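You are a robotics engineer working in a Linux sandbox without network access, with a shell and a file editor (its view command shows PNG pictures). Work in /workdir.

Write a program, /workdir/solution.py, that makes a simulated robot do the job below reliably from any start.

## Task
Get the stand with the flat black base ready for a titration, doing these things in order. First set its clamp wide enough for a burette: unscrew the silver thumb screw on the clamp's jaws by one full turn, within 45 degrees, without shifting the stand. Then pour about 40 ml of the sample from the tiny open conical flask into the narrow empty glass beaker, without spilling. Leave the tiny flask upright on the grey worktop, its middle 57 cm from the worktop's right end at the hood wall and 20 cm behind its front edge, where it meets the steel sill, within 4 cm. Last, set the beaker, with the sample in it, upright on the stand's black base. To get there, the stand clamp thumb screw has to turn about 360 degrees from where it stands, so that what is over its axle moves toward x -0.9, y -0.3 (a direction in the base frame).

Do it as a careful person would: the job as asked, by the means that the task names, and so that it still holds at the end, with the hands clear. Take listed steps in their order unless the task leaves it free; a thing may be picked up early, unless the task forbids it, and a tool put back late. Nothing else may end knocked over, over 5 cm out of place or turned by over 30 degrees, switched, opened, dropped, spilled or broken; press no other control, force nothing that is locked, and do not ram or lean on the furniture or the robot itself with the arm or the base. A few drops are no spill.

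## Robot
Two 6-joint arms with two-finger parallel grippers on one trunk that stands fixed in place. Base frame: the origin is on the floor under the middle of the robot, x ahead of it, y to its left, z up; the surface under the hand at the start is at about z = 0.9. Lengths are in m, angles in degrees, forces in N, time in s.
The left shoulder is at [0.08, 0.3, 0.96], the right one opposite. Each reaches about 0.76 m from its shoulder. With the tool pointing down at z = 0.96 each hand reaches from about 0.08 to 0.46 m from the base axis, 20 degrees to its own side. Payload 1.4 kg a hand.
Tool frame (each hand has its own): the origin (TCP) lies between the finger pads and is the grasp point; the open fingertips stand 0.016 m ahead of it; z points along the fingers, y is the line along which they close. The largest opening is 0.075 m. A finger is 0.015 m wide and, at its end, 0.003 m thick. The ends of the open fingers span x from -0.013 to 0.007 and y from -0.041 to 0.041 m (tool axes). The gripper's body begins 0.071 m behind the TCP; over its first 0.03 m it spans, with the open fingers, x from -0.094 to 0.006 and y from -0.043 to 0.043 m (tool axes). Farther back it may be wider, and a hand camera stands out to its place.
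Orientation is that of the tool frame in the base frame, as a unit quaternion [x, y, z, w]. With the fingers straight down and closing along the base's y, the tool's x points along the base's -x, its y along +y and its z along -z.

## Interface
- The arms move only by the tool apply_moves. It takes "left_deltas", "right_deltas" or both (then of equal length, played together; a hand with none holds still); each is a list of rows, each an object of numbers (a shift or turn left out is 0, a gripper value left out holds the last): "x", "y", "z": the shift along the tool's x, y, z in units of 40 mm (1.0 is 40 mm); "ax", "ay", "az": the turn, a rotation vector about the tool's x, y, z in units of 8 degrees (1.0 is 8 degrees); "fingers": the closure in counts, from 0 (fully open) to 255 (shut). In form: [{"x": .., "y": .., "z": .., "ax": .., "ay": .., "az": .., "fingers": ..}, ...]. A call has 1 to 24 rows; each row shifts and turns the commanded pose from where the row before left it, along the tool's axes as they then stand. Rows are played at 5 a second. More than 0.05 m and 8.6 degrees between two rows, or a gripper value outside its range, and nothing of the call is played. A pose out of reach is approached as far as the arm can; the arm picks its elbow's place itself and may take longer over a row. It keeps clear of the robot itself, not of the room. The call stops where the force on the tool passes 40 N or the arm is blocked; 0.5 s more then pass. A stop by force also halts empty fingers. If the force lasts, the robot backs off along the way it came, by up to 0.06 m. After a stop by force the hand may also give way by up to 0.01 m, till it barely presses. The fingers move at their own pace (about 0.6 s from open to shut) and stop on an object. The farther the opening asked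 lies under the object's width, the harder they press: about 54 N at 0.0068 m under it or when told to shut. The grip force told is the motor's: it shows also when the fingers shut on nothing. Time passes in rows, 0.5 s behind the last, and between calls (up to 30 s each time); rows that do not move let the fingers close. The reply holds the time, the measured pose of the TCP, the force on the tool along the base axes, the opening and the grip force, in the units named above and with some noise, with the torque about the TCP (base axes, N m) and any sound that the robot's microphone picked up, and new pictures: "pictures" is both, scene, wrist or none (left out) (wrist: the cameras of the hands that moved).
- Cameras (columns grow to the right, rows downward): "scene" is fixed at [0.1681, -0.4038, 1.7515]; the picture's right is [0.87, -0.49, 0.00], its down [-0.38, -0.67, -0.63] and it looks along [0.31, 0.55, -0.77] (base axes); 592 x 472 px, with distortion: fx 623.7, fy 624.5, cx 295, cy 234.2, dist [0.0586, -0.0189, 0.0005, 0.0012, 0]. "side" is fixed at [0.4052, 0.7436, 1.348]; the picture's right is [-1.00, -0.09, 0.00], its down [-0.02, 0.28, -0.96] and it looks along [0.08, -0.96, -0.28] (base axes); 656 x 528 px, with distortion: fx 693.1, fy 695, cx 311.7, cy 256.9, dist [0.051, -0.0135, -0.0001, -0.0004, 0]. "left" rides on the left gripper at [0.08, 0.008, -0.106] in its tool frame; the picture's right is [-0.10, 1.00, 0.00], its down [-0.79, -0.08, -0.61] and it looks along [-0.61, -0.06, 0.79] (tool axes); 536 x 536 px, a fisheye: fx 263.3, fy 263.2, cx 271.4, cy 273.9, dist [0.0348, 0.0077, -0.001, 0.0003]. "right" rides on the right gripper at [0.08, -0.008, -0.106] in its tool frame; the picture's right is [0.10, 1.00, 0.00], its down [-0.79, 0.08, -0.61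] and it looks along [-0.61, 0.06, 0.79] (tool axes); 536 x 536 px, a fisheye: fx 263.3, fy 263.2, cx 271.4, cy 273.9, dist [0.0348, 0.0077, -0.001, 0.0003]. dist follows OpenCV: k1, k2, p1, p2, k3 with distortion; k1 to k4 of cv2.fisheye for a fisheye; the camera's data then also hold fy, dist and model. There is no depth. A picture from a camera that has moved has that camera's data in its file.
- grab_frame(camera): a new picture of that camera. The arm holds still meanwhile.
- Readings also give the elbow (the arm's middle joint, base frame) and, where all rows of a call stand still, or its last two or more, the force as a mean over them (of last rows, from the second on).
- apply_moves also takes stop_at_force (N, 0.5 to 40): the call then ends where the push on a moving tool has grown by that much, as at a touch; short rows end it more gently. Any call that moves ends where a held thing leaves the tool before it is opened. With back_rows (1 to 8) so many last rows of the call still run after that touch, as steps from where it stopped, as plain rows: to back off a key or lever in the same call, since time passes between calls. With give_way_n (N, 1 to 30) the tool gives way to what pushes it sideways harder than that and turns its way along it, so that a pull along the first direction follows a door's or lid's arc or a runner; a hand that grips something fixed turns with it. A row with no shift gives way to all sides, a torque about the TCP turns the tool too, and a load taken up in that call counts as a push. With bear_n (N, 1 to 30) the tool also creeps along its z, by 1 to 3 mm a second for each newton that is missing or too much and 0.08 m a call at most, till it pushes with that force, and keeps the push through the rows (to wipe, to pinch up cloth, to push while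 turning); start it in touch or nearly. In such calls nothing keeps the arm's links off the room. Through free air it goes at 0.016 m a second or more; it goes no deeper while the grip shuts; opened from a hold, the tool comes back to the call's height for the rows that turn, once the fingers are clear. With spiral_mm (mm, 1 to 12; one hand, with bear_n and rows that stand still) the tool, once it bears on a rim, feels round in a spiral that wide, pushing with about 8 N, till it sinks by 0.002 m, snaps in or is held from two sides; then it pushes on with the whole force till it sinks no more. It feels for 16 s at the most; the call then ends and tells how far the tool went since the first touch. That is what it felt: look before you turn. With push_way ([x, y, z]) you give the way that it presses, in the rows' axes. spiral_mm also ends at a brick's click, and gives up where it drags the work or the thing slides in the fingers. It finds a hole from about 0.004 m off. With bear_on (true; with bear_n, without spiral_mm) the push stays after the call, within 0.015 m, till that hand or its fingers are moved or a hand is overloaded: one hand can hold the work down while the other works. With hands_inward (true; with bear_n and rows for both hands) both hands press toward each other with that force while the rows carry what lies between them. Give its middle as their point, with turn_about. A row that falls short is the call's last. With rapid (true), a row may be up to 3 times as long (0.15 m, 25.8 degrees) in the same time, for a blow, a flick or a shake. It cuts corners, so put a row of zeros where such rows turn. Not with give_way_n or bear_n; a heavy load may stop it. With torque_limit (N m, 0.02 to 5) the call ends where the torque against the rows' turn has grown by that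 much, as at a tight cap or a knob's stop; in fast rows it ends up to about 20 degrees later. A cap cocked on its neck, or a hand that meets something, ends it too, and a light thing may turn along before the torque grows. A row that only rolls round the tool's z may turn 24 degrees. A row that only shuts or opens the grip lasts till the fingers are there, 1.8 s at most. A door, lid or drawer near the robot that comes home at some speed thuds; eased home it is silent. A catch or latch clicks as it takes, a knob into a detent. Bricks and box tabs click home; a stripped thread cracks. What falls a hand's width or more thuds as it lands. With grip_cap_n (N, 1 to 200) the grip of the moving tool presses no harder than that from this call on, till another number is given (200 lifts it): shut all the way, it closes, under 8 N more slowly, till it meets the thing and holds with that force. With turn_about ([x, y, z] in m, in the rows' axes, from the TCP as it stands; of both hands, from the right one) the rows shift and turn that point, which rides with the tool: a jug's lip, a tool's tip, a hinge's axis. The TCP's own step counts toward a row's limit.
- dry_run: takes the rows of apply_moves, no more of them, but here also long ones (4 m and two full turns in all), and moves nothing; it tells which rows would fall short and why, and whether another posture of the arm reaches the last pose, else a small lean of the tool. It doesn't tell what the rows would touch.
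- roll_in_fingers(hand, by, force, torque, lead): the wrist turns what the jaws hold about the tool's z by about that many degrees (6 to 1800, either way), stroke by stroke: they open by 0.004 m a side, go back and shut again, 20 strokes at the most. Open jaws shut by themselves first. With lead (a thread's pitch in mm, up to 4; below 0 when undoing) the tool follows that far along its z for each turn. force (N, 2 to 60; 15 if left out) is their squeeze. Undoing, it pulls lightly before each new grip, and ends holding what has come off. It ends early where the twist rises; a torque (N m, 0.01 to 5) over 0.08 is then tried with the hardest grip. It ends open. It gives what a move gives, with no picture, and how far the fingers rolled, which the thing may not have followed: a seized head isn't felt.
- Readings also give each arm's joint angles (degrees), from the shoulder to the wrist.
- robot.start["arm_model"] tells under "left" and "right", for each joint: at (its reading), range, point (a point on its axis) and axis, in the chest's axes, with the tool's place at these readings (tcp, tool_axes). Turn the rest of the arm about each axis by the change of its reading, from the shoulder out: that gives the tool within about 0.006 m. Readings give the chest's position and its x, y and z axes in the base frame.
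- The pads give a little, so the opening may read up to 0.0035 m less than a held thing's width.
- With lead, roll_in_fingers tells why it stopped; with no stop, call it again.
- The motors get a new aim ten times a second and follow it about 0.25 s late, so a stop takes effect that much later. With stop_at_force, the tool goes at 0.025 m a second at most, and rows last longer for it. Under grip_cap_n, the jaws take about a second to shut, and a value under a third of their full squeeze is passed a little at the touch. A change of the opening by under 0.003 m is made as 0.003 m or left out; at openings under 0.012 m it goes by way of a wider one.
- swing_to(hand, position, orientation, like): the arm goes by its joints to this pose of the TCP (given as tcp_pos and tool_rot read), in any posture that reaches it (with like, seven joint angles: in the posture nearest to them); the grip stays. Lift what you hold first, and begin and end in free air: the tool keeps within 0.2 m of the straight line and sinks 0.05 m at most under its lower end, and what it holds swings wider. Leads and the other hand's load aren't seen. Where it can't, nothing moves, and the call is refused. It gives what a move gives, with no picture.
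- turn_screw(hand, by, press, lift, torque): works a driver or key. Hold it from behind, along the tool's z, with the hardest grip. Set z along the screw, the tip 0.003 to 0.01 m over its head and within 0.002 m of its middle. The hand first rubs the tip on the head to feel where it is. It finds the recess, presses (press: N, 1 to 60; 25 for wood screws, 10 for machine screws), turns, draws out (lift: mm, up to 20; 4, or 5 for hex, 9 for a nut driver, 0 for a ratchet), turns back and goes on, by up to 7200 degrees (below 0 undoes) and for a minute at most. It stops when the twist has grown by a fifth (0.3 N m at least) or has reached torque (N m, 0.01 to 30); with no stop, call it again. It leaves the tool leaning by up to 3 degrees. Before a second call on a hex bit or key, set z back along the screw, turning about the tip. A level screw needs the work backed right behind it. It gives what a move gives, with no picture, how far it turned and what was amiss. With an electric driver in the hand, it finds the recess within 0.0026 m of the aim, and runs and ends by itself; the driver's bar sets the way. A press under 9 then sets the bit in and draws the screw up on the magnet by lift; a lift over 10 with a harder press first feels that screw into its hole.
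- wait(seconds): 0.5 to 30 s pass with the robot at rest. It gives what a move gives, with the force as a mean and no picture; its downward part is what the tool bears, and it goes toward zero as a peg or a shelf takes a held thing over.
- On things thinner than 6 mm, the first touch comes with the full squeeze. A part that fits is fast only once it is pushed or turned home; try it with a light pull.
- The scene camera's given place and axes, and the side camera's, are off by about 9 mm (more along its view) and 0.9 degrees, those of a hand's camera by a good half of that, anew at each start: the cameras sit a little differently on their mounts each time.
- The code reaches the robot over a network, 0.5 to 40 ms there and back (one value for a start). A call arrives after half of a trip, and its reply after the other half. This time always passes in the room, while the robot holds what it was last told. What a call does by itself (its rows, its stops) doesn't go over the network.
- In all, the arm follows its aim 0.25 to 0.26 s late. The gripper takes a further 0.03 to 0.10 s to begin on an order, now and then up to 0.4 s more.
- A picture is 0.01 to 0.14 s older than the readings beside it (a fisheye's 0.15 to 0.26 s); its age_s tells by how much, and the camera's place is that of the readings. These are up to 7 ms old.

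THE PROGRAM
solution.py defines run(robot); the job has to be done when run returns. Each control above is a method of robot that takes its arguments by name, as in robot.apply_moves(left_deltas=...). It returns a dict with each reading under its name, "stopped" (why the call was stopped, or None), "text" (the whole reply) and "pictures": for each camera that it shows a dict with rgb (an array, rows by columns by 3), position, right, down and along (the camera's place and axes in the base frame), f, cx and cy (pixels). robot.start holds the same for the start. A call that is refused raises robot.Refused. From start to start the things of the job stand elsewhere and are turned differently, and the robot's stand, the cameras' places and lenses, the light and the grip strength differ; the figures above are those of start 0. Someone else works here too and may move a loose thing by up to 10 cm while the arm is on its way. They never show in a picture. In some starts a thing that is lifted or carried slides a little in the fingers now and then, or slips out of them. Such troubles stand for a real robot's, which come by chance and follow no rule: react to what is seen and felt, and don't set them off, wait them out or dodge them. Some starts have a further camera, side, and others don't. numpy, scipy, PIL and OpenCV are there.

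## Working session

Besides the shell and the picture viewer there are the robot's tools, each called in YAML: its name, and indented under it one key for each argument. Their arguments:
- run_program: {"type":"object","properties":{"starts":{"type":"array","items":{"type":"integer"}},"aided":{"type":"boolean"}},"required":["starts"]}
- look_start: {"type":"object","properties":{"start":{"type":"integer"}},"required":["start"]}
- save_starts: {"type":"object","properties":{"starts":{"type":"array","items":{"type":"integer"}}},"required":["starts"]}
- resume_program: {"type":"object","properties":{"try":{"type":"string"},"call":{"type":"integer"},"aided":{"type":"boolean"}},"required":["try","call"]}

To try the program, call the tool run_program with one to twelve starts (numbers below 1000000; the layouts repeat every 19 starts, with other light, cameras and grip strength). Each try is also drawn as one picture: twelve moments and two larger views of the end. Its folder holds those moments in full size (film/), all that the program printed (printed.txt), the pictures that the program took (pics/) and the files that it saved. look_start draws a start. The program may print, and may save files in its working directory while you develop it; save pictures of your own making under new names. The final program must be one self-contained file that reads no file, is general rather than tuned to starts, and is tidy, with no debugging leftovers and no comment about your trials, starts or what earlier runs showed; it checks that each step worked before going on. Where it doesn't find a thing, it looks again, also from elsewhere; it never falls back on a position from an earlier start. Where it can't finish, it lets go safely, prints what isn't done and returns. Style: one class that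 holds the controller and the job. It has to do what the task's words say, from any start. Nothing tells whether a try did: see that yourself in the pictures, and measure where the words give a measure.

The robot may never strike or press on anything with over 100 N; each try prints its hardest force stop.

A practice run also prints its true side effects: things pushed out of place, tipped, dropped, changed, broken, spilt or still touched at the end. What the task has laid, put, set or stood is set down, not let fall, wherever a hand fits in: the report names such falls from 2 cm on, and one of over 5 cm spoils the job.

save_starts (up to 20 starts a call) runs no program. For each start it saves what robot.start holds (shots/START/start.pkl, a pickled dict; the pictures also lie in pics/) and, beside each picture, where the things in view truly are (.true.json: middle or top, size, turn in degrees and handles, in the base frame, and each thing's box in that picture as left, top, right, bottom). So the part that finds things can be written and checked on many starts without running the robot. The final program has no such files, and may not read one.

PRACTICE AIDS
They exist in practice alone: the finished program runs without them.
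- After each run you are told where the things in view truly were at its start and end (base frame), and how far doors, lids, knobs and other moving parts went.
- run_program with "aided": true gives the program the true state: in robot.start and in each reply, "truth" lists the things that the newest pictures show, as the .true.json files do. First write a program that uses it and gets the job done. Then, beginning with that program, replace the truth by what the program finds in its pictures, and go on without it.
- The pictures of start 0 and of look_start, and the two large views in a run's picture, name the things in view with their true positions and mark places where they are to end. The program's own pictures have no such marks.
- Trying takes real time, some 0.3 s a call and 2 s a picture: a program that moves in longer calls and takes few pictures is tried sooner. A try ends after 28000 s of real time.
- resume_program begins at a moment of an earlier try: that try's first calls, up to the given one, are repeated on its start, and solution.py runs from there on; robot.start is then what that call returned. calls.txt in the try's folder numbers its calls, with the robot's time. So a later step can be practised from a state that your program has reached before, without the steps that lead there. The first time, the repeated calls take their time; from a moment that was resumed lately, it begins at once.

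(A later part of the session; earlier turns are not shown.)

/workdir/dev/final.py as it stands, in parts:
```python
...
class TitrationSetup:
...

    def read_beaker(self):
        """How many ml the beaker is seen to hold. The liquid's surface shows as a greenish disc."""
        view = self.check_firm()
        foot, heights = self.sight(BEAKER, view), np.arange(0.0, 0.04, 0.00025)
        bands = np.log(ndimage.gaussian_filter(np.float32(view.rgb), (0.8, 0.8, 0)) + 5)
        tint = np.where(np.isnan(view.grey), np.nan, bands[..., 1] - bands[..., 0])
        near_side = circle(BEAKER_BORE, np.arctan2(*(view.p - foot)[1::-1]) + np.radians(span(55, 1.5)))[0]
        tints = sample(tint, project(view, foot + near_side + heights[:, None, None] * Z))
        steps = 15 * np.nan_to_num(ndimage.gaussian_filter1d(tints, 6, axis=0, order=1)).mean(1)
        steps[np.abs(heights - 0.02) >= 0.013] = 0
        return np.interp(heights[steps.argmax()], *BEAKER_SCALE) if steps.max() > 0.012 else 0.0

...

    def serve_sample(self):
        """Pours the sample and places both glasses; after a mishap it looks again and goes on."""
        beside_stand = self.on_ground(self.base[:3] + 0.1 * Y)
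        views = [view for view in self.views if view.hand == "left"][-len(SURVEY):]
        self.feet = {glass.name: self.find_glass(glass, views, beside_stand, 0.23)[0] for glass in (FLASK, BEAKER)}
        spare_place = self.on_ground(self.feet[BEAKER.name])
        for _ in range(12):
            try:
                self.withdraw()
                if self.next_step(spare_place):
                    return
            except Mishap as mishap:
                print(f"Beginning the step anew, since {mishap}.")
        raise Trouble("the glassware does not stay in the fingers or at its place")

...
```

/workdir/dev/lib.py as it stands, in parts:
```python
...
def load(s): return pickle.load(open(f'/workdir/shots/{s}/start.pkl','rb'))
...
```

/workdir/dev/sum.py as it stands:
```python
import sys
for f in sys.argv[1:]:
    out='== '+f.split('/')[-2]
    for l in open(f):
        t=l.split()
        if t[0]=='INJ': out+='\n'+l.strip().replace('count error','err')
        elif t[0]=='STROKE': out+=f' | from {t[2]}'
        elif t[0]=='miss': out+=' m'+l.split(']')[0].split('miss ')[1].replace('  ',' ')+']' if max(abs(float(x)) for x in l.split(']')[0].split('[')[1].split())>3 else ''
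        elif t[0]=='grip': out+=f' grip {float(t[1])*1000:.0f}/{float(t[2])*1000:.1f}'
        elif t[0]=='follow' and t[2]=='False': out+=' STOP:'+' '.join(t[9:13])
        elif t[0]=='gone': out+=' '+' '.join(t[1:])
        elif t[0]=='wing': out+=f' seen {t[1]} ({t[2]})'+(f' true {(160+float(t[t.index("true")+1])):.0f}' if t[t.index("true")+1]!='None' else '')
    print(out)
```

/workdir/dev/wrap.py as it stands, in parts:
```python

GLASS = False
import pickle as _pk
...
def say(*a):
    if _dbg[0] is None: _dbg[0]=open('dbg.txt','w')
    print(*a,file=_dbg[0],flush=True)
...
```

```bash
cd /workdir; for d in runs/02[47]_start*; do echo -n "$(basename $d) $(grep -o 'about [0-9]* ml' $d/printed.txt); "; done; echo; ls runs/023_start200; grep -h -i -E "level|ml|tilt" runs/023_start20[0-2]/dbg.txt runs/023_start20[0-2]/printed.txt 2>/dev/null | head -70 | cut -c1-120; cat dev/t62.py
```

```text
024_start206 about 39 ml; 024_start207 ; 024_start208 about 39 ml; 024_start209 about 44 ml; 024_start210 about 43 ml; 024_start211 about 38 ml; 024_start212 about 37 ml; 024_start213 about 40 ml; 024_start214 about 42 ml; 024_start215 about 42 ml; 027_start217 about 36 ml; 027_start218 about 35 ml; 027_start219 about 45 ml; 027_start220 about 43 ml; 027_start221 about 45 ml; 027_start222 about 42 ml; 027_start223 about 39 ml; 027_start224 about 36 ml; 027_start225 ; 027_start226 about 43 ml; 027_start227 about 39 ml; 027_start228 about 39 ml; 
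calls.txt
dbg.txt
film
film.png
log.pkl
pics
printed.txt
solution.py
views.pkl
    level 50 327.5 25.75 0.002 
    level 65.0 333.7 21.75 0.003 
    level 68.0 339.1 25.5 0.005 
    level 71.0 344.4 24.75 0.003 
    level 74.0 349.8 23.25 0.003 
    level 77.0 355.2 12.75 0.003 
    level 80.0 360.5 26.0 0.004 
    level 83.0 365.9 26.0 0.005 
    level 86.0 371.3 26.0 0.005 
    level 88.0 376.6 11.0 0.007 
    level 90.0 381.9 11.25 0.009 
    level 92.0 387.3 14.5 0.024 
    level 94.0 394.7 18.75 0.017 
    level 95.2 402.0 19.0 0.017 
    level 96.3 409.4 18.25 0.022 
    level 97.8 416.8 18.0 0.021 
    level 99.4 424.1 18.0 0.022 
    level 101.0 431.5 20.0 0.022 
    level 101.7 438.9 19.0 0.019 
    level 102.8 446.2 21.0 0.018 
    level 50 454.1 21.25 0.023 
    level 50 310.0 24.5 0.004 
    level 65.0 316.2 25.75 0.006 
    level 68.0 321.5 32.75 0.003 
    level 71.0 326.9 23.0 0.004 
    level 74.0 332.3 26.25 0.005 
    level 77.0 337.6 22.75 0.005 
    level 80.0 343.0 24.25 0.005 
    level 83.0 348.3 27.75 0.006 
    level 86.0 353.7 26.0 0.005 
    level 88.0 359.0 24.5 0.003 
    level 90.0 364.3 7.25 0.007 
    level 92.0 369.7 13.0 0.019 
    level 50 517.7 14.75 0.03 
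    level 65.0 525.8 14.5 0.029 
    level 68.0 533.1 14.75 0.026 
    level 71.0 540.5 12.75 0.026 
    level 74.0 547.8 12.25 0.024 
    level 77.0 555.1 13.5 0.024 
    level 80.0 562.5 14.0 0.026 
    level 83.0 569.9 13.0 0.026 
    level 86.0 577.2 14.25 0.024 
    level 88.0 584.5 15.25 0.025 
    level 90.0 591.9 13.25 0.029 
    level 92.0 599.3 15.5 0.021 
    level 94.0 606.7 14.0 0.024 
    level 96.0 614.0 14.5 0.021 
    level 98.0 621.3 13.0 0.021 
    level 100.0 628.7 18.75 0.015 
    level 101.2 636.0 19.25 0.017 
    level 102.2 643.4 18.25 0.019 
    level 103.7 650.7 19.25 0.017 
    level 104.6 658.0 17.75 0.016 
    level 106.4 665.4 22.5 0.016 
    level 50 673.4 21.25 0.027 
    level 50 291.6 23.75 0.002 
    level 65.0 297.8 28.25 0.001 
    level 68.0 303.0 27.5 0.001 
    level 71.0 308.4 27.75 0.002 
    level 74.0 313.6 28.25 0.001 
    level 77.0 318.9 21.5 0.001 
    level 80.0 324.2 26.0 0.002 
    level 83.0 329.5 25.0 0.001 
    level 86.0 334.9 30.25 0.002 
    level 88.0 340.1 7.25 0.003 
    level 90.0 345.5 10.5 0.01 
    level 92.0 350.8 14.25 0.029 
    level 94.0 358.1 17.75 0.03 
    level 95.7 365.4 19.25 0.026 
    level 96.7 372.7 16.5 0.026 
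from ld import *
from cap import capture
import glob
j=TitrationSetup.__new__(TitrationSetup)
def unwrap(v,foot,r=0.0287,label=''):
    f=np.arctan2(*(v.p-foot)[1::-1]); a=f+np.radians(np.linspace(-70,70,230)); h=np.arange(0.035,-0.003,-0.000125)
    P=foot+np.stack(np.broadcast_arrays(r*np.cos(a)[None],r*np.sin(a)[None],h[:,None]),-1)
    uv=project(v,P).astype(np.float32); im=cv2.remap(np.ascontiguousarray(v.rgb[...,::-1]),uv[...,0],uv[...,1],cv2.INTER_CUBIC)
    m=np.median(im,(0,1)); im=np.clip((im-m)*2.2+128,0,255).astype(np.uint8)
    for ml in range(0,71,10):
        y=int(round((0.035-0.0042-ml*0.0004)/0.000125)); cv2.line(im,(0,y),(12,y),(0,0,255),1); cv2.line(im,(108,y),(122,y),(0,0,255),1); cv2.putText(im,str(ml),(14,y+4),0,0.4,(0,0,255),1)
    cv2.putText(im,label,(60,14),0,0.45,(0,255,255),1); return im
T=[]
for d in sorted(sum([glob.glob('/workdir/runs/%s*/log.pkl'%a) for a in sys.argv[1:]],[])):
    run=d.split('/')[-2]; V=capture(run)['views']; ks=[i for i,v in enumerate(V) if v.held=='beaker']
    if not ks: continue
    v=V[ks[0]-1]; foot,s=j.refine_glass(BEAKER,[v,V[ks[0]-3]],v.feet['beaker'][None],0.005)
    T.append(unwrap(v,foot,label=run[9:]))
tile(T,W=1850)
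```

```bash
cd /workdir; python3 - <<'E'
import json
for t in json.load(open('shots/221/pics/000_scene.true.json')) if isinstance(json.load(open('shots/221/pics/000_scene.true.json')),list) else json.load(open('shots/221/pics/000_scene.true.json')).items():
    s=str(t)
    if 'beaker' in s or 'tiny' in s or 'sample' in s: print(s[:900])
E
ls runs/027_start218/film; ls dev | tr '\n' ' '
```

```text
('things', [{'name': 'stand clamp thumb screw', 'centre': [0.557, -0.192, 1.11], 'handles': [[0.558, -0.195, 1.11]], 'moves': 'turns', 'axis': [0.32, -0.95, 0.0], 'pivot': [0.553, -0.18, 1.11], 'now': 0.0, 'shut_open': [0.0, 720.0], 'box': [397, 169, 409, 181]}, {'name': 'tiny conical flask', 'centre': [0.481, 0.047, 0.953], 'size': [0.065, 0.065, 0.105], 'yaw': -179.0, 'tilt': 0, 'foot_top_z': [0.9, 1.005], 'box': [279, 165, 304, 212]}, {'name': 'narrow beaker', 'centre': [0.462, -0.045, 0.941], 'size': [0.064, 0.064, 0.081], 'yaw': 104.0, 'tilt': 0, 'foot_top_z': [0.9, 0.981], 'box': [297, 193, 327, 237]}, {'name': 'hood worktop', 'centre': [0.725, 0.805, 0.885], 'size': [2.75, 0.65, 0.03], 'yaw': -90.0, 'tilt': 0, 'foot_top_z': [0.87, 0.9], 'box': [24, -9, 598, 429]}, {'name': 'retort stand base', 'top': [0.517, -0.187, 0.919], 'size': [0.08, 0.1], 'yaw': -90.0}, {'name': 'heat knob',
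00_0s.png
01_27s.png
02_51s.png
03_70s.png
04_106s.png
05_137s.png
06_171s.png
07_220s.png
08_276s.png
09_324s.png
10_402s.png
11_497s.png
__pycache__ b.sh base.py bm.py build.sh c.py c1.out cap.out cap.py capf.py caps.py cmp.py dry.py e1.py e2.py e3.py e5.py e6.py e7.py e8.py e9.py err1.py err2.py f1.py f2.py f3.py final.py fm.py g.py gauge.py groups.pkl h.py harness.py inj.py inj2.py j.py jr.py k.py ld.py lib.py m.py m_look.py map.pkl mont.py mounts.pkl o2.txt off.py old places.pkl reach.py rp.py s.py sfm.py sfm1.pkl sfm2.pkl sfm2.py sfm3.py sm.py ss.py sum.py surr_008_start6.pkl surr_012.pkl surr_014.pkl surr_016.pkl sv.py t10.py t11.py t12.py t13.py t14.py t15.py t16.py t17.py t18.py t19.py t20.py t21.py t22.py t23.py t24.py t25.py t26.py t27.py t28.py t29.py t30.py t31.py t32.py t33.py t34.py t35.py t36.py t37.py t38.py t39.py t40.py t41.py t42.py t43.py t44.py t45.py t46.py t47.py t48.py t49.pkl t49.py t5.py t50.py t51.py t52.pkl t52.py t53.py t54.py t55.py t56.py t57.py t58.py t59.py t6.py t60.py t61.py t62.py t63.py t64.py t65.py t66.py t67.py t68.py t69.py t7.py t70.py t71.py t72.py t73.py t74.py t75.pkl t75.py t76.py t77.py t78.py t79.py t8.py t80.py t81.py t9.py tp.py v.py v23 views.pkl vw.py w1.pkl w2.pkl wm.py wrap.py 
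```

View /workdir/runs/027_start218/film.png

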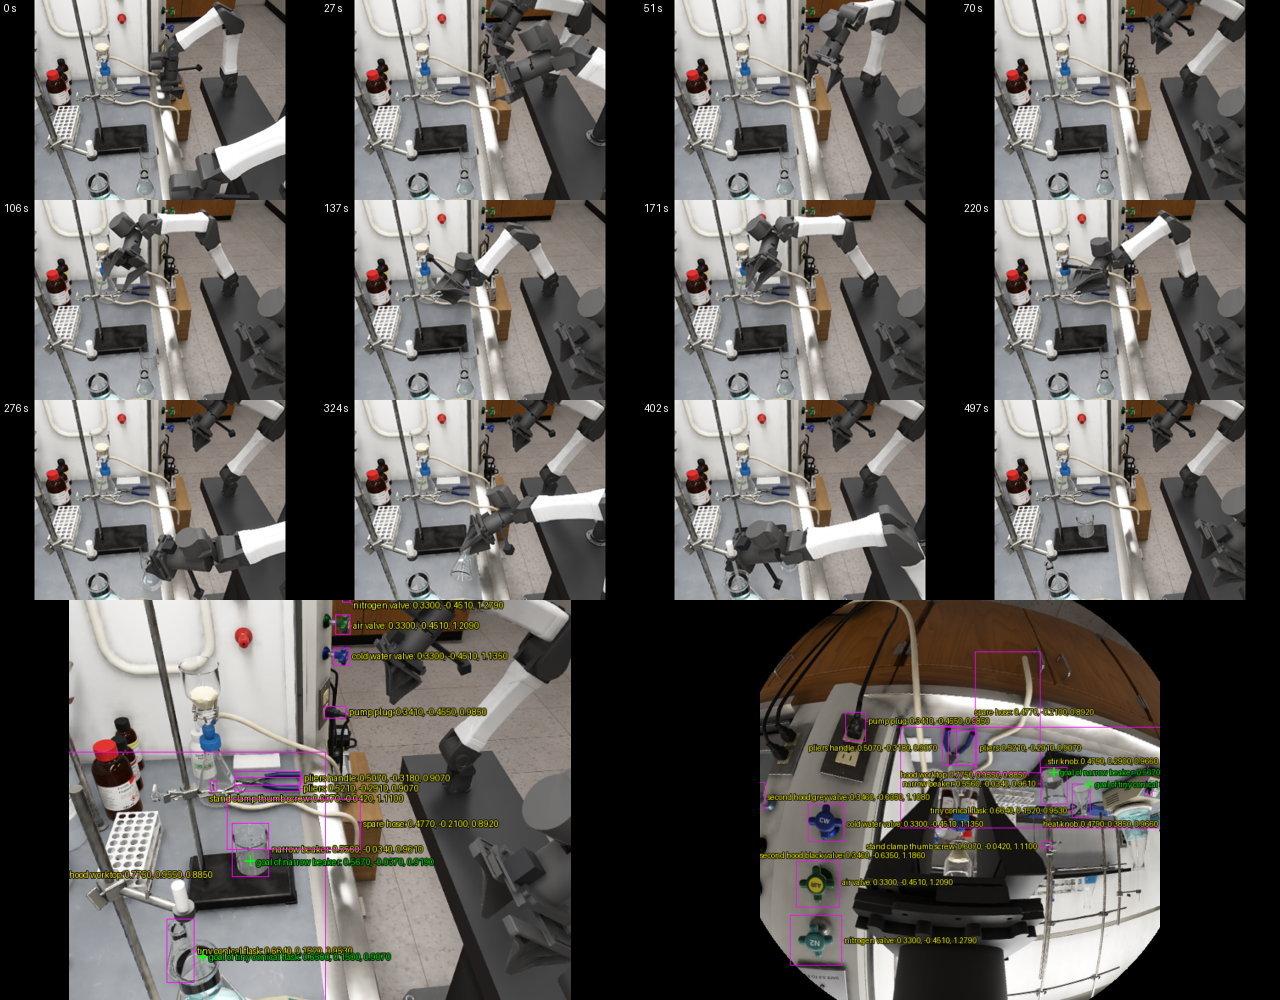

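```bash
cd /workdir/dev; cat >> wrap.py <<'E'
E
python3 - <<'E'
w=open('wrap.py').read()
if 'def read_beaker' not in w:
    w=w.replace('''    def serve_sample(self):''','''    def read_beaker(self):
        m=super().read_beaker(); say('level',round(self.tilt,1),round(m,1),self.robot.n); return m
    def serve_sample(self):''')
open('wrap.py','w').write(w)
E
(cat final.py; sed 's/^GLASS = False/GLASS = True/' wrap.py) > ../solution.py
```

```text
(no output)
```

run_program:
  starts: [235,236,237,238,239,240]

```text
start 235: the program ran to its end; ended at 513 s after 331 calls; force stops 0; side effects: none; picture: runs/033_start235/film.png
truly, at the start (base frame, m): stand clamp thumb screw middle [0.557, -0.092, 1.11], turned to 0.0 degrees (shut 0.0, open 720.0); tiny conical flask middle [0.491, 0.16, 0.953], turned -14.0 degrees; narrow beaker middle [0.503, 0.057, 0.941], turned 112.0 degrees; hood worktop middle [0.725, 0.905, 0.885], turned -90.0 degrees; retort stand base top [0.517, -0.087, 0.919], turned -90.0 degrees; heat knob middle [0.429, 0.335, 0.966], turned to 0.0 degrees (shut 0.0, open 270.0); pliers middle [0.471, -0.341, 0.907], turned 173.0 degrees; spare hose middle [0.427, -0.26, 0.892]; stir knob middle [0.429, 0.24, 0.966], turned to 90.0 degrees (shut 0.0, open 270.0); pliers handle middle [0.457, -0.368, 0.907], turned to -0.0 degrees (shut 0.0, open 24.0); funnel adaptor middle [0.58, -0.329, 1.059], turned -90.0 degrees; filter flask middle [0.58, -0.321, 0.975], turned -90.0 degrees; funnel clamp middle [0.58, -0.366, 1.09], turned -90.0 degrees; white wipe middle [0.492, -0.436, 0.901], its own corners [[0.436, -0.409, 0.901], [0.439, -0.409, 0.902], [0.548, -0.412, 0.902], [0.545, -0.412, 0.901]], 55% lying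 open; filter funnel middle [0.58, -0.322, 1.167], turned -62.0 degrees; hotplate stirrer middle [0.513, 0.288, 1.15], turned -90.0 degrees
truly, at the end (base frame, m): stand clamp thumb screw middle [0.557, -0.092, 1.11], turned to 354.8 degrees (shut 0.0, open 720.0); tiny conical flask middle [0.614, 0.104, 0.953], turned -18.0 degrees; narrow beaker middle [0.502, -0.082, 0.961], turned 112.0 degrees; hood worktop middle [0.725, 0.905, 0.885], turned -90.0 degrees; retort stand base top [0.517, -0.087, 0.919], turned -90.0 degrees; cold water valve middle [0.28, -0.501, 1.135], turned to 180.0 degrees (shut 0.0, open 180.0); air valve middle [0.28, -0.501, 1.209], turned to -0.0 degrees (shut 0.0, open 180.0); heat knob middle [0.429, 0.335, 0.966], turned to 0.0 degrees (shut 0.0, open 270.0); stir knob middle [0.429, 0.24, 0.966], turned to 90.0 degrees (shut 0.0, open 270.0); nitrogen valve middle [0.28, -0.501, 1.279], turned to -0.0 degrees (shut 0.0, open 180.0); pump plug middle [0.291, -0.505, 0.985], turned -117.0 degrees; large flask middle [0.548, 0.29, 1.101], turned -104.0 degrees; thermometer middle [0.548, 0.286, 1.166], turned -135.0 degrees; spare hose middle [0.427, -0.26, 0.892]; pliers middle [0.471, -0.341, 0.907], turned 173.0 degrees; pliers handle middle [0.457, -0.368, 0.907], turned to -0.0 degrees (shut 0.0, open 24.0)
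truly, parts that move: stand clamp thumb screw turns from 0 (shut) to 720 (open) degrees: 0 at the start, 0 to 354.8 on the way, 354.8 at the end; heat knob turns from 0 (shut) to 270 (open) degrees: 0 at the start, 0 to 0 on the way, 0 at the end; stir knob turns from 0 (shut) to 270 (open) degrees: 90 at the start, 90 to 90 on the way, 90 at the end; pliers handle turns from 0 (shut) to 24 (open) degrees: -0 at the start, -0 to -0 on the way, -0 at the end; cold water valve turns from 0 (shut) to 180 (open) degrees: 180 at the start, 180 to 180 on the way, 180 at the end; air valve turns from 0 (shut) to 180 (open) degrees: -0 at the start, -0 to -0 on the way, -0 at the end; stand clamp jaw turns from 0 (shut) to 55 (open) degrees: 0.1 at the start, 0.1 to 0.1 on the way, 0.1 at the end; hotplate power switch turns from -11 (shut) to 11 (open) degrees: 11 at the start, 11 to 11 on the way, 11 at the end
Done; the beaker shows about 42 ml.

start 236: the program ran to its end; ended at 563 s after 356 calls; force stops 0; side effects: none; picture: runs/033_start236/film.png
truly, at the start (base frame, m): stand clamp thumb screw middle [0.557, -0.192, 1.11], turned to 0.0 degrees (shut 0.0, open 720.0); tiny conical flask middle [0.516, 0.061, 0.953], turned -80.0 degrees; narrow beaker middle [0.447, -0.043, 0.941], turned -61.0 degrees; hood worktop middle [0.725, 0.805, 0.885], turned -90.0 degrees; retort stand base top [0.517, -0.187, 0.919], turned -90.0 degrees; heat knob middle [0.429, 0.235, 0.966], turned to 0.0 degrees (shut 0.0, open 270.0); pump plug middle [0.291, -0.605, 0.985], turned -117.0 degrees; cold water valve middle [0.28, -0.601, 1.135], turned to 180.0 degrees (shut 0.0, open 180.0); stir knob middle [0.429, 0.14, 0.966], turned to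 90.0 degrees (shut 0.0, open 270.0); pliers handle middle [0.457, -0.468, 0.907], turned to -0.0 degrees (shut 0.0, open 24.0); hotplate stirrer middle [0.513, 0.188, 1.15], turned -90.0 degrees; spare hose middle [0.427, -0.36, 0.892]; pliers middle [0.471, -0.441, 0.907], turned 173.0 degrees; large flask middle [0.548, 0.19, 1.101], turned -104.0 degrees; nitrogen valve middle [0.28, -0.601, 1.279], turned to -0.0 degrees (shut 0.0, open 180.0); hotplate power switch middle [0.499, 0.108, 0.929], turned to 11.0 degrees (shut -11.0, open 11.0)
truly, at the end (base frame, m): stand clamp thumb screw middle [0.556, -0.192, 1.11], turned to 352.3 degrees (shut 0.0, open 720.0); tiny conical flask middle [0.61, 0.007, 0.953], turned -95.0 degrees; narrow beaker middle [0.505, -0.18, 0.961], turned -61.0 degrees; hood worktop middle [0.725, 0.805, 0.885], turned -90.0 degrees; retort stand base top [0.517, -0.187, 0.919], turned -90.0 degrees; heat knob middle [0.429, 0.235, 0.966], turned to 0.0 degrees (shut 0.0, open 270.0); stir knob middle [0.429, 0.14, 0.966], turned to 90.0 degrees (shut 0.0, open 270.0); cold water valve middle [0.28, -0.601, 1.135], turned to 180.0 degrees (shut 0.0, open 180.0); air valve middle [0.28, -0.601, 1.209], turned to -0.0 degrees (shut 0.0, open 180.0); spare hose middle [0.427, -0.36, 0.892]; stand clamp jaw middle [0.527, -0.175, 1.109], turned to 0.1 degrees (shut 0.0, open 55.0); large flask middle [0.548, 0.19, 1.101], turned -104.0 degrees; thermometer middle [0.548, 0.186, 1.166], turned -135.0 degrees; nitrogen valve middle [0.28, -0.601, 1.279], turned to -0.0 degrees (shut 0.0, open 180.0); pump plug middle [0.291, -0.605, 0.985], turned -117.0 degrees; hotplate stirrer middle [0.513, 0.188, 1.15], turned -90.0 degrees
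truly, parts that move: stand clamp thumb screw turns from 0 (shut) to 720 (open) degrees: 0 at the start, 0 to 352.3 on the way, 352.3 at the end; heat knob turns from 0 (shut) to 270 (open) degrees: 0 at the start, 0 to 0 on the way, 0 at the end; cold water valve turns from 0 (shut) to 180 (open) degrees: 180 at the start, 180 to 180 on the way, 180 at the end; stir knob turns from 0 (shut) to 270 (open) degrees: 90 at the start, 90 to 90 on the way, 90 at the end; pliers handle turns from 0 (shut) to 24 (open) degrees: -0 at the start, -0 to -0 on the way, -0 at the end; nitrogen valve turns from 0 (shut) to 180 (open) degrees: -0 at the start, -0 to -0 on the way, -0 at the end; hotplate power switch turns from -11 (shut) to 11 (open) degrees: 11 at the start, 11 to 11 on the way, 11 at the end; air valve turns from 0 (shut) to 180 (open) degrees: -0 at the start, -0 to -0 on the way, -0 at the end
Done; the beaker shows about 38 ml.

start 237: the program ran to its end; ended at 511 s after 330 calls; force stops 0; side effects: none; picture: runs/033_start237/film.png
truly, at the start (base frame, m): stand clamp thumb screw middle [0.607, -0.042, 1.11], turned to 0.0 degrees (shut 0.0, open 720.0); tiny conical flask middle [0.502, 0.201, 0.953], turned -175.0 degrees; narrow beaker middle [0.482, 0.107, 0.941], turned -28.0 degrees; hood worktop middle [0.775, 0.955, 0.885], turned -90.0 degrees; retort stand base top [0.567, -0.037, 0.919], turned -90.0 degrees; stir knob middle [0.479, 0.29, 0.966], turned to 90.0 degrees (shut 0.0, open 270.0); pump plug middle [0.341, -0.455, 0.985], turned -117.0 degrees; spare hose middle [0.477, -0.21, 0.892]; pliers handle middle [0.507, -0.318, 0.907], turned to -0.0 degrees (shut 0.0, open 24.0); heat knob middle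 [0.479, 0.385, 0.966], turned to 0.0 degrees (shut 0.0, open 270.0); pliers middle [0.521, -0.291, 0.907], turned 173.0 degrees; white wipe middle [0.542, -0.386, 0.901], its own corners [[0.486, -0.359, 0.901], [0.489, -0.359, 0.902], [0.598, -0.362, 0.902], [0.595, -0.362, 0.901]], 55% lying open; hotplate stirrer middle [0.563, 0.338, 1.15], turned -90.0 degrees; cold water valve middle [0.33, -0.451, 1.135], turned to 180.0 degrees (shut 0.0, open 180.0); vacuum hose middle [0.366, -0.531, 0.706]; filter flask middle [0.63, -0.271, 0.975], turned -90.0 degrees
truly, at the end (base frame, m): stand clamp thumb screw middle [0.607, -0.042, 1.11], turned to 361.7 degrees (shut 0.0, open 720.0); tiny conical flask middle [0.658, 0.155, 0.953], turned -175.0 degrees; narrow beaker middle [0.551, -0.03, 0.961], turned -32.0 degrees; hood worktop middle [0.775, 0.955, 0.885], turned -90.0 degrees; retort stand base top [0.567, -0.037, 0.919], turned -90.0 degrees; cold water valve middle [0.33, -0.451, 1.135], turned to 180.0 degrees (shut 0.0, open 180.0); air valve middle [0.33, -0.451, 1.209], turned to -0.0 degrees (shut 0.0, open 180.0); nitrogen valve middle [0.33, -0.451, 1.279], turned to -0.0 degrees (shut 0.0, open 180.0); pump plug middle [0.341, -0.455, 0.985], turned -117.0 degrees; stir knob middle [0.479, 0.29, 0.966], turned to 90.0 degrees (shut 0.0, open 270.0); heat knob middle [0.479, 0.385, 0.966], turned to 0.0 degrees (shut 0.0, open 270.0); spare hose middle [0.477, -0.21, 0.892]; pliers handle middle [0.507, -0.318, 0.907], turned to -0.0 degrees (shut 0.0, open 24.0); pliers middle [0.521, -0.291, 0.907], turned 173.0 degrees; second hood grey valve middle [0.346, -0.635, 1.108], turned to 0.0 degrees (shut 0.0, open 180.0); second hood black valve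 middle [0.346, -0.635, 1.186], turned to 0.0 degrees (shut 0.0, open 180.0)
truly, parts that move: stand clamp thumb screw turns from 0 (shut) to 720 (open) degrees: 0 at the start, 0 to 361.7 on the way, 361.7 at the end; stir knob turns from 0 (shut) to 270 (open) degrees: 90 at the start, 90 to 90 on the way, 90 at the end; pliers handle turns from 0 (shut) to 24 (open) degrees: -0 at the start, -0 to -0 on the way, -0 at the end; heat knob turns from 0 (shut) to 270 (open) degrees: 0 at the start, 0 to 0 on the way, 0 at the end; cold water valve turns from 0 (shut) to 180 (open) degrees: 180 at the start, 180 to 180 on the way, 180 at the end; air valve turns from 0 (shut) to 180 (open) degrees: -0 at the start, -0 to -0 on the way, -0 at the end; nitrogen valve turns from 0 (shut) to 180 (open) degrees: -0 at the start, -0 to -0 on the way, -0 at the end; stand clamp jaw turns from 0 (shut) to 55 (open) degrees: 0.1 at the start, 0.1 to 0.1 on the way, 0.1 at the end
Done; the beaker shows about 41 ml.

start 238: the program ran to its end; ended at 637 s after 402 calls; force stops 0; side effects: none; picture: runs/033_start238/film.png
truly, at the start (base frame, m): stand clamp thumb screw middle [0.607, -0.142, 1.11], turned to 0.0 degrees (shut 0.0, open 720.0); tiny conical flask middle [0.542, 0.096, 0.953], turned 89.0 degrees; narrow beaker middle [0.48, 0.0, 0.941], turned -90.0 degrees; hood worktop middle [0.775, 0.855, 0.885], turned -90.0 degrees; retort stand base top [0.567, -0.137, 0.919], turned -90.0 degrees; spare hose middle [0.477, -0.31, 0.892]; heat knob middle [0.479, 0.285, 0.966], turned to 0.0 degrees (shut 0.0, open 270.0); stir knob middle [0.479, 0.19, 0.966], turned to 90.0 degrees (shut 0.0, open 270.0); pliers middle [0.521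, -0.391, 0.907], turned 173.0 degrees; pliers handle middle [0.507, -0.418, 0.907], turned to -0.0 degrees (shut 0.0, open 24.0); hotplate stirrer middle [0.563, 0.238, 1.15], turned -90.0 degrees; hotplate power switch middle [0.549, 0.158, 0.929], turned to 11.0 degrees (shut -11.0, open 11.0); white wipe middle [0.542, -0.486, 0.901], its own corners [[0.486, -0.459, 0.901], [0.489, -0.459, 0.902], [0.598, -0.462, 0.902], [0.595, -0.462, 0.901]], 55% lying open; filter flask middle [0.63, -0.371, 0.975], turned -90.0 degrees; retort stand middle [0.579, -0.115, 1.21], turned -90.0 degrees; large flask middle [0.598, 0.24, 1.101], turned -104.0 degrees
truly, at the end (base frame, m): stand clamp thumb screw middle [0.607, -0.142, 1.11], turned to 357.8 degrees (shut 0.0, open 720.0); tiny conical flask middle [0.653, 0.059, 0.953], turned 104.0 degrees; narrow beaker middle [0.554, -0.134, 0.961], turned -90.0 degrees; hood worktop middle [0.775, 0.855, 0.885], turned -90.0 degrees; retort stand base top [0.568, -0.137, 0.919], turned -90.0 degrees; cold water valve middle [0.33, -0.551, 1.135], turned to 180.0 degrees (shut 0.0, open 180.0); air valve middle [0.33, -0.551, 1.209], turned to -0.0 degrees (shut 0.0, open 180.0); heat knob middle [0.479, 0.285, 0.966], turned to 0.0 degrees (shut 0.0, open 270.0); stir knob middle [0.479, 0.19, 0.966], turned to 90.0 degrees (shut 0.0, open 270.0); pump plug middle [0.341, -0.555, 0.985], turned -117.0 degrees; nitrogen valve middle [0.33, -0.551, 1.279], turned to -0.0 degrees (shut 0.0, open 180.0); spare hose middle [0.477, -0.31, 0.892]; pliers middle [0.521, -0.391, 0.907], turned 173.0 degrees; pliers handle middle [0.507, -0.418, 0.907], turned to -0.0 degrees (shut 0.0, open 24.0); large flask middle [0.598,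 0.24, 1.101], turned -104.0 degrees; thermometer middle [0.598, 0.236, 1.166], turned -135.0 degrees
truly, parts that move: stand clamp thumb screw turns from 0 (shut) to 720 (open) degrees: 0 at the start, 0 to 357.8 on the way, 357.8 at the end; heat knob turns from 0 (shut) to 270 (open) degrees: 0 at the start, 0 to 0 on the way, 0 at the end; stir knob turns from 0 (shut) to 270 (open) degrees: 90 at the start, 90 to 90 on the way, 90 at the end; pliers handle turns from 0 (shut) to 24 (open) degrees: -0 at the start, -0 to -0 on the way, -0 at the end; hotplate power switch turns from -11 (shut) to 11 (open) degrees: 11 at the start, 11 to 11 on the way, 11 at the end; cold water valve turns from 0 (shut) to 180 (open) degrees: 180 at the start, 180 to 180 on the way, 180 at the end; air valve turns from 0 (shut) to 180 (open) degrees: -0 at the start, -0 to -0 on the way, -0 at the end; nitrogen valve turns from 0 (shut) to 180 (open) degrees: -0 at the start, -0 to -0 on the way, -0 at the end
Done; the beaker shows about 39 ml.

start 239: the program ran to its end; ended at 566 s after 357 calls; force stops 0; side effects: none; picture: runs/033_start239/film.png
truly, at the start (base frame, m): stand clamp thumb screw middle [0.607, -0.092, 1.11], turned to 0.0 degrees (shut 0.0, open 720.0); tiny conical flask middle [0.534, 0.147, 0.953], turned 148.0 degrees; narrow beaker middle [0.48, 0.05, 0.941], turned -90.0 degrees; hood worktop middle [0.775, 0.905, 0.885], turned -90.0 degrees; retort stand base top [0.567, -0.087, 0.919], turned -90.0 degrees; spare hose middle [0.477, -0.26, 0.892]; heat knob middle [0.479, 0.335, 0.966], turned to 0.0 degrees (shut 0.0, open 270.0); stir knob middle [0.479, 0.24, 0.966], turned to 90.0 degrees (shut 0.0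, open 270.0); pliers middle [0.521, -0.341, 0.907], turned 173.0 degrees; pliers handle middle [0.507, -0.368, 0.907], turned to -0.0 degrees (shut 0.0, open 24.0); pump plug middle [0.341, -0.505, 0.985], turned -117.0 degrees; white wipe middle [0.542, -0.436, 0.901], its own corners [[0.486, -0.409, 0.901], [0.489, -0.409, 0.902], [0.598, -0.412, 0.902], [0.595, -0.412, 0.901]], 55% lying open; hotplate stirrer middle [0.563, 0.288, 1.15], turned -90.0 degrees; cold water valve middle [0.33, -0.501, 1.135], turned to 180.0 degrees (shut 0.0, open 180.0); filter flask middle [0.63, -0.321, 0.975], turned -90.0 degrees; vacuum hose middle [0.366, -0.581, 0.706]
truly, at the end (base frame, m): stand clamp thumb screw middle [0.606, -0.092, 1.11], turned to 361.5 degrees (shut 0.0, open 720.0); tiny conical flask middle [0.655, 0.102, 0.953], turned 138.0 degrees; narrow beaker middle [0.556, -0.082, 0.961], turned -104.0 degrees; hood worktop middle [0.775, 0.905, 0.885], turned -90.0 degrees; retort stand base top [0.567, -0.087, 0.919], turned -90.0 degrees; cold water valve middle [0.33, -0.501, 1.135], turned to 180.0 degrees (shut 0.0, open 180.0); air valve middle [0.33, -0.501, 1.209], turned to -0.0 degrees (shut 0.0, open 180.0); pump plug middle [0.341, -0.505, 0.985], turned -117.0 degrees; nitrogen valve middle [0.33, -0.501, 1.279], turned to -0.0 degrees (shut 0.0, open 180.0); heat knob middle [0.479, 0.335, 0.966], turned to 0.0 degrees (shut 0.0, open 270.0); stir knob middle [0.479, 0.24, 0.966], turned to 90.0 degrees (shut 0.0, open 270.0); spare hose middle [0.477, -0.26, 0.892]; pliers middle [0.521, -0.341, 0.907], turned 173.0 degrees; pliers handle middle [0.507, -0.368, 0.907], turned to -0.0 degrees (shut 0.0, open 24.0); large flask middle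 [0.598, 0.29, 1.101], turned -104.0 degrees; thermometer middle [0.598, 0.286, 1.166], turned -135.0 degrees
truly, parts that move: stand clamp thumb screw turns from 0 (shut) to 720 (open) degrees: 0 at the start, 0 to 361.5 on the way, 361.5 at the end; heat knob turns from 0 (shut) to 270 (open) degrees: 0 at the start, 0 to 0 on the way, 0 at the end; stir knob turns from 0 (shut) to 270 (open) degrees: 90 at the start, 90 to 90 on the way, 90 at the end; pliers handle turns from 0 (shut) to 24 (open) degrees: -0 at the start, -0 to -0 on the way, -0 at the end; cold water valve turns from 0 (shut) to 180 (open) degrees: 180 at the start, 180 to 180 on the way, 180 at the end; air valve turns from 0 (shut) to 180 (open) degrees: -0 at the start, -0 to -0 on the way, -0 at the end; nitrogen valve turns from 0 (shut) to 180 (open) degrees: -0 at the start, -0 to -0 on the way, -0 at the end; stand clamp jaw turns from 0 (shut) to 55 (open) degrees: 0.1 at the start, 0.1 to 0.1 on the way, 0.1 at the end
Done; the beaker shows about 40 ml.

start 240: the program ran to its end; ended at 535 s after 347 calls; force stops 0; side effects: none; picture: runs/033_start240/film.png
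truly, at the start (base frame, m): stand clamp thumb screw middle [0.557, -0.192, 1.11], turned to 0.0 degrees (shut 0.0, open 720.0); tiny conical flask middle [0.481, 0.047, 0.953], turned -179.0 degrees; narrow beaker middle [0.462, -0.045, 0.941], turned 104.0 degrees; hood worktop middle [0.725, 0.805, 0.885], turned -90.0 degrees; retort stand base top [0.517, -0.187, 0.919], turned -90.0 degrees; heat knob middle [0.429, 0.235, 0.966], turned to 0.0 degrees (shut 0.0, open 270.0); pump plug middle [0.291, -0.605, 0.985], turned -117.0 degrees; cold water valve middle [0.28, -0.601, 1.135], turned to 180.0 degrees (shut 0.0, open 180.0); stir knob middle [0.429, 0.14, 0.966], turned to 90.0 degrees (shut 0.0, open 270.0); air valve middle [0.28, -0.601, 1.209], turned to -0.0 degrees (shut 0.0, open 180.0); pliers handle middle [0.457, -0.468, 0.907], turned to -0.0 degrees (shut 0.0, open 24.0); hotplate stirrer middle [0.513, 0.188, 1.15], turned -90.0 degrees; spare hose middle [0.427, -0.36, 0.892]; pliers middle [0.471, -0.441, 0.907], turned 173.0 degrees; large flask middle [0.548, 0.19, 1.101], turned -104.0 degrees; nitrogen valve middle [0.28, -0.601, 1.279], turned to -0.0 degrees (shut 0.0, open 180.0)
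truly, at the end (base frame, m): stand clamp thumb screw middle [0.557, -0.192, 1.11], turned to 360.2 degrees (shut 0.0, open 720.0); tiny conical flask middle [0.609, -0.002, 0.953], turned 176.0 degrees; narrow beaker middle [0.505, -0.184, 0.961], turned 104.0 degrees; hood worktop middle [0.725, 0.805, 0.885], turned -90.0 degrees; retort stand base top [0.517, -0.187, 0.919], turned -90.0 degrees; heat knob middle [0.429, 0.235, 0.966], turned to 0.0 degrees (shut 0.0, open 270.0); stir knob middle [0.429, 0.14, 0.966], turned to 90.0 degrees (shut 0.0, open 270.0); cold water valve middle [0.28, -0.601, 1.135], turned to 180.0 degrees (shut 0.0, open 180.0); spare hose middle [0.427, -0.36, 0.892]; air valve middle [0.28, -0.601, 1.209], turned to -0.0 degrees (shut 0.0, open 180.0); stand clamp jaw middle [0.527, -0.174, 1.109], turned to 0.1 degrees (shut 0.0, open 55.0); large flask middle [0.548, 0.19, 1.101], turned -104.0 degrees; thermometer middle [0.548, 0.186, 1.166], turned -135.0 degrees; hotplate stirrer middle [0.513, 0.188, 1.15], turned -90.0 degrees; nitrogen valve middle [0.28, -0.601, 1.279], turned to -0.0 degrees (shut 0.0, open 180.0); pump plug middle [0.291, -0.605, 0.985], turned -117.0 degrees
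truly, parts that move: stand clamp thumb screw turns from 0 (shut) to 720 (open) degrees: 0 at the start, 0 to 360.2 on the way, 360.2 at the end; heat knob turns from 0 (shut) to 270 (open) degrees: 0 at the start, 0 to 0 on the way, 0 at the end; cold water valve turns from 0 (shut) to 180 (open) degrees: 180 at the start, 180 to 180 on the way, 180 at the end; stir knob turns from 0 (shut) to 270 (open) degrees: 90 at the start, 90 to 90 on the way, 90 at the end; air valve turns from 0 (shut) to 180 (open) degrees: -0 at the start, -0 to -0 on the way, -0 at the end; pliers handle turns from 0 (shut) to 24 (open) degrees: -0 at the start, -0 to -0 on the way, -0 at the end; nitrogen valve turns from 0 (shut) to 180 (open) degrees: -0 at the start, -0 to -0 on the way, -0 at the end; hotplate power switch turns from -11 (shut) to 11 (open) degrees: 11 at the start, 11 to 11 on the way, 11 at the end
Done; the beaker shows about 39 ml.
```

```bash
cd /workdir; cp dev/final.py solution.py; python3 dev/sum.py runs/033_start*/dbg.txt; for d in runs/033_start*; do echo $d; grep ^level $d/dbg.txt | awk '{printf "%s:%s ",$2,$3}'; echo; done
```

```text
== 033_start235 seen 160 (0.69) | from 160 grip 0/5.6 [ 61. 141.7] seen 120 (0.66) | from 300 grip 18/21.1 [ 6. 52.7] seen 165 (0.72) | from 345 grip 0/4.3 [ 56. 136.7] seen 120 (0.66) | from 480 grip 18/21.5 [ 6. 39.7] seen 155 (0.7) grip 0/27.2 grip 0/58.9
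== 033_start236 seen 160 (0.64) | from 160 grip 0/19.0 [ 61. 141.7] seen 120 (0.64) | from 300 grip 18/20.7 STOP:the held thing left [ 6. 46.7] seen 155 (0.67) | from 335 grip 18/19.9 [ 6. 48.] seen 25 (0.65) | from 385 grip 0/4.8 [16. 96.7] seen 120 (0.63) | from 480 grip 18/21.3 [ 6. 40.] seen 150 (0.62) grip 0/27.2 grip 0/59.1
== 033_start237 seen 160 (0.64) | from 160 grip 0/4.7 [ 61. 141.7] seen 120 (0.62) | from 300 grip 18/21.4 [ 6. 49.7] seen 165 (0.69) | from 345 grip 0/5.0 [ 56. 136.] seen 120 (0.64) | from 480 grip 18/21.7 [ 6. 40.] seen 160 (0.69) grip 0/27.6 grip 0/59.5
== 033_start238 seen 160 (0.59) | from 160 grip 0/0.0 [ 0. 61.] seen 165 (0.59) seen 165 (0.61) | from 165 grip 0/15.6 STOP:the held thing left [56. 67.9] seen 55 (0.59) | from 235 grip 0/5.5 [ 0. 66.7] seen 120 (0.63) | from 300 grip 18/21.6 [ 6. 46.7] seen 165 (0.65) | from 345 grip 0/19.3 [ 56. 136.] seen 120 (0.66) | from 480 m[-3.6 -1.4 -2. ] grip 18/21.6 [ 6. 40.] seen 160 (0.66) grip 0/27.1 grip 0/59.1
== 033_start239 seen 160 (0.63) | from 160 grip 0/5.5 [ 61. 141.7] seen 120 (0.67) | from 300 grip 18/21.5 [ 6. 52.7] seen 175 (0.69) | from 355 grip 0/5.5 [ 46. 126.] seen 120 (0.6) | from 480 grip 18/21.5 [ 6. 40.] seen 160 (0.7) grip 0/27.5 grip 0/60.0
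== 033_start240 seen 160 (0.67) | from 160 grip 0/19.4 STOP:the held thing left [ 61. 114.9] seen 95 (0.74) | from 275 grip 0/3.2 [ 0. 27.] seen 120 (0.64) | from 300 grip 18/21.2 [ 6. 49.] seen 165 (0.7) | from 345 grip 0/5.7 [ 56. 137.] seen 120 (0.63) | from 480 grip 18/21.2 [ 6. 40.] seen 160 (0.67) grip 0/27.6 grip 0/60.2
runs/033_start235
50.0:0.0 65.0:0.0 68.0:0.0 71.0:0.0 74.0:0.0 77.0:0.0 80.0:0.0 83.0:0.0 86.0:0.0 88.0:0.0 90.0:0.0 92.0:0.0 94.0:27.7 96.0:35.2 97.4:34.0 98.9:39.0 99.6:39.6 100.4:44.0 50.0:41.5 
runs/033_start236
50.0:0.0 65.0:0.0 68.0:0.0 71.0:0.0 74.0:0.0 77.0:0.0 80.0:0.0 83.0:0.0 86.0:0.0 88.0:0.0 90.0:0.0 92.0:27.1 94.0:32.8 95.8:37.8 96.7:36.5 97.8:37.8 98.6:40.2 50.0:38.4 
runs/033_start237
50.0:0.0 65.0:0.0 68.0:0.0 71.0:0.0 74.0:0.0 77.0:0.0 80.0:0.0 83.0:0.0 86.0:0.0 88.0:0.0 90.0:20.9 92.0:28.4 94.0:31.5 96.0:37.1 97.0:34.6 98.4:41.5 50.0:40.9 
runs/033_start238
50.0:0.0 65.0:0.0 68.0:0.0 71.0:0.0 74.0:0.0 77.0:0.0 80.0:0.0 83.0:0.0 86.0:0.0 88.0:0.0 90.0:18.4 92.0:26.5 94.0:29.6 96.0:32.8 97.8:39.6 98.6:38.4 99.3:39.0 100.0:43.4 50.0:39.0 
runs/033_start239
50.0:0.0 65.0:0.0 68.0:0.0 71.0:0.0 74.0:0.0 77.0:0.0 80.0:0.0 83.0:0.0 86.0:0.0 88.0:0.0 90.0:0.0 92.0:25.3 94.0:25.3 96.0:34.0 97.6:34.6 99.1:39.6 99.8:40.9 50.0:39.6 
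runs/033_start240
50.0:0.0 65.0:0.0 68.0:0.0 71.0:0.0 74.0:0.0 77.0:0.0 80.0:0.0 83.0:0.0 86.0:0.0 88.0:0.0 90.0:0.0 92.0:20.2 94.0:32.1 96.0:31.5 98.0:37.1 98.9:40.2 50.0:39.0 
```

```bash
cd /workdir; cmp dev/final.py solution.py && echo same; wc -l solution.py; awk 'length>120' solution.py | wc -l; ls runs | tail -12
```

```text
same
1267 solution.py
0
031_start232
032_start225
032_start229
032_start232
032_start233
032_start234
033_start235
033_start236
033_start237
033_start238
033_start239
033_start240
```

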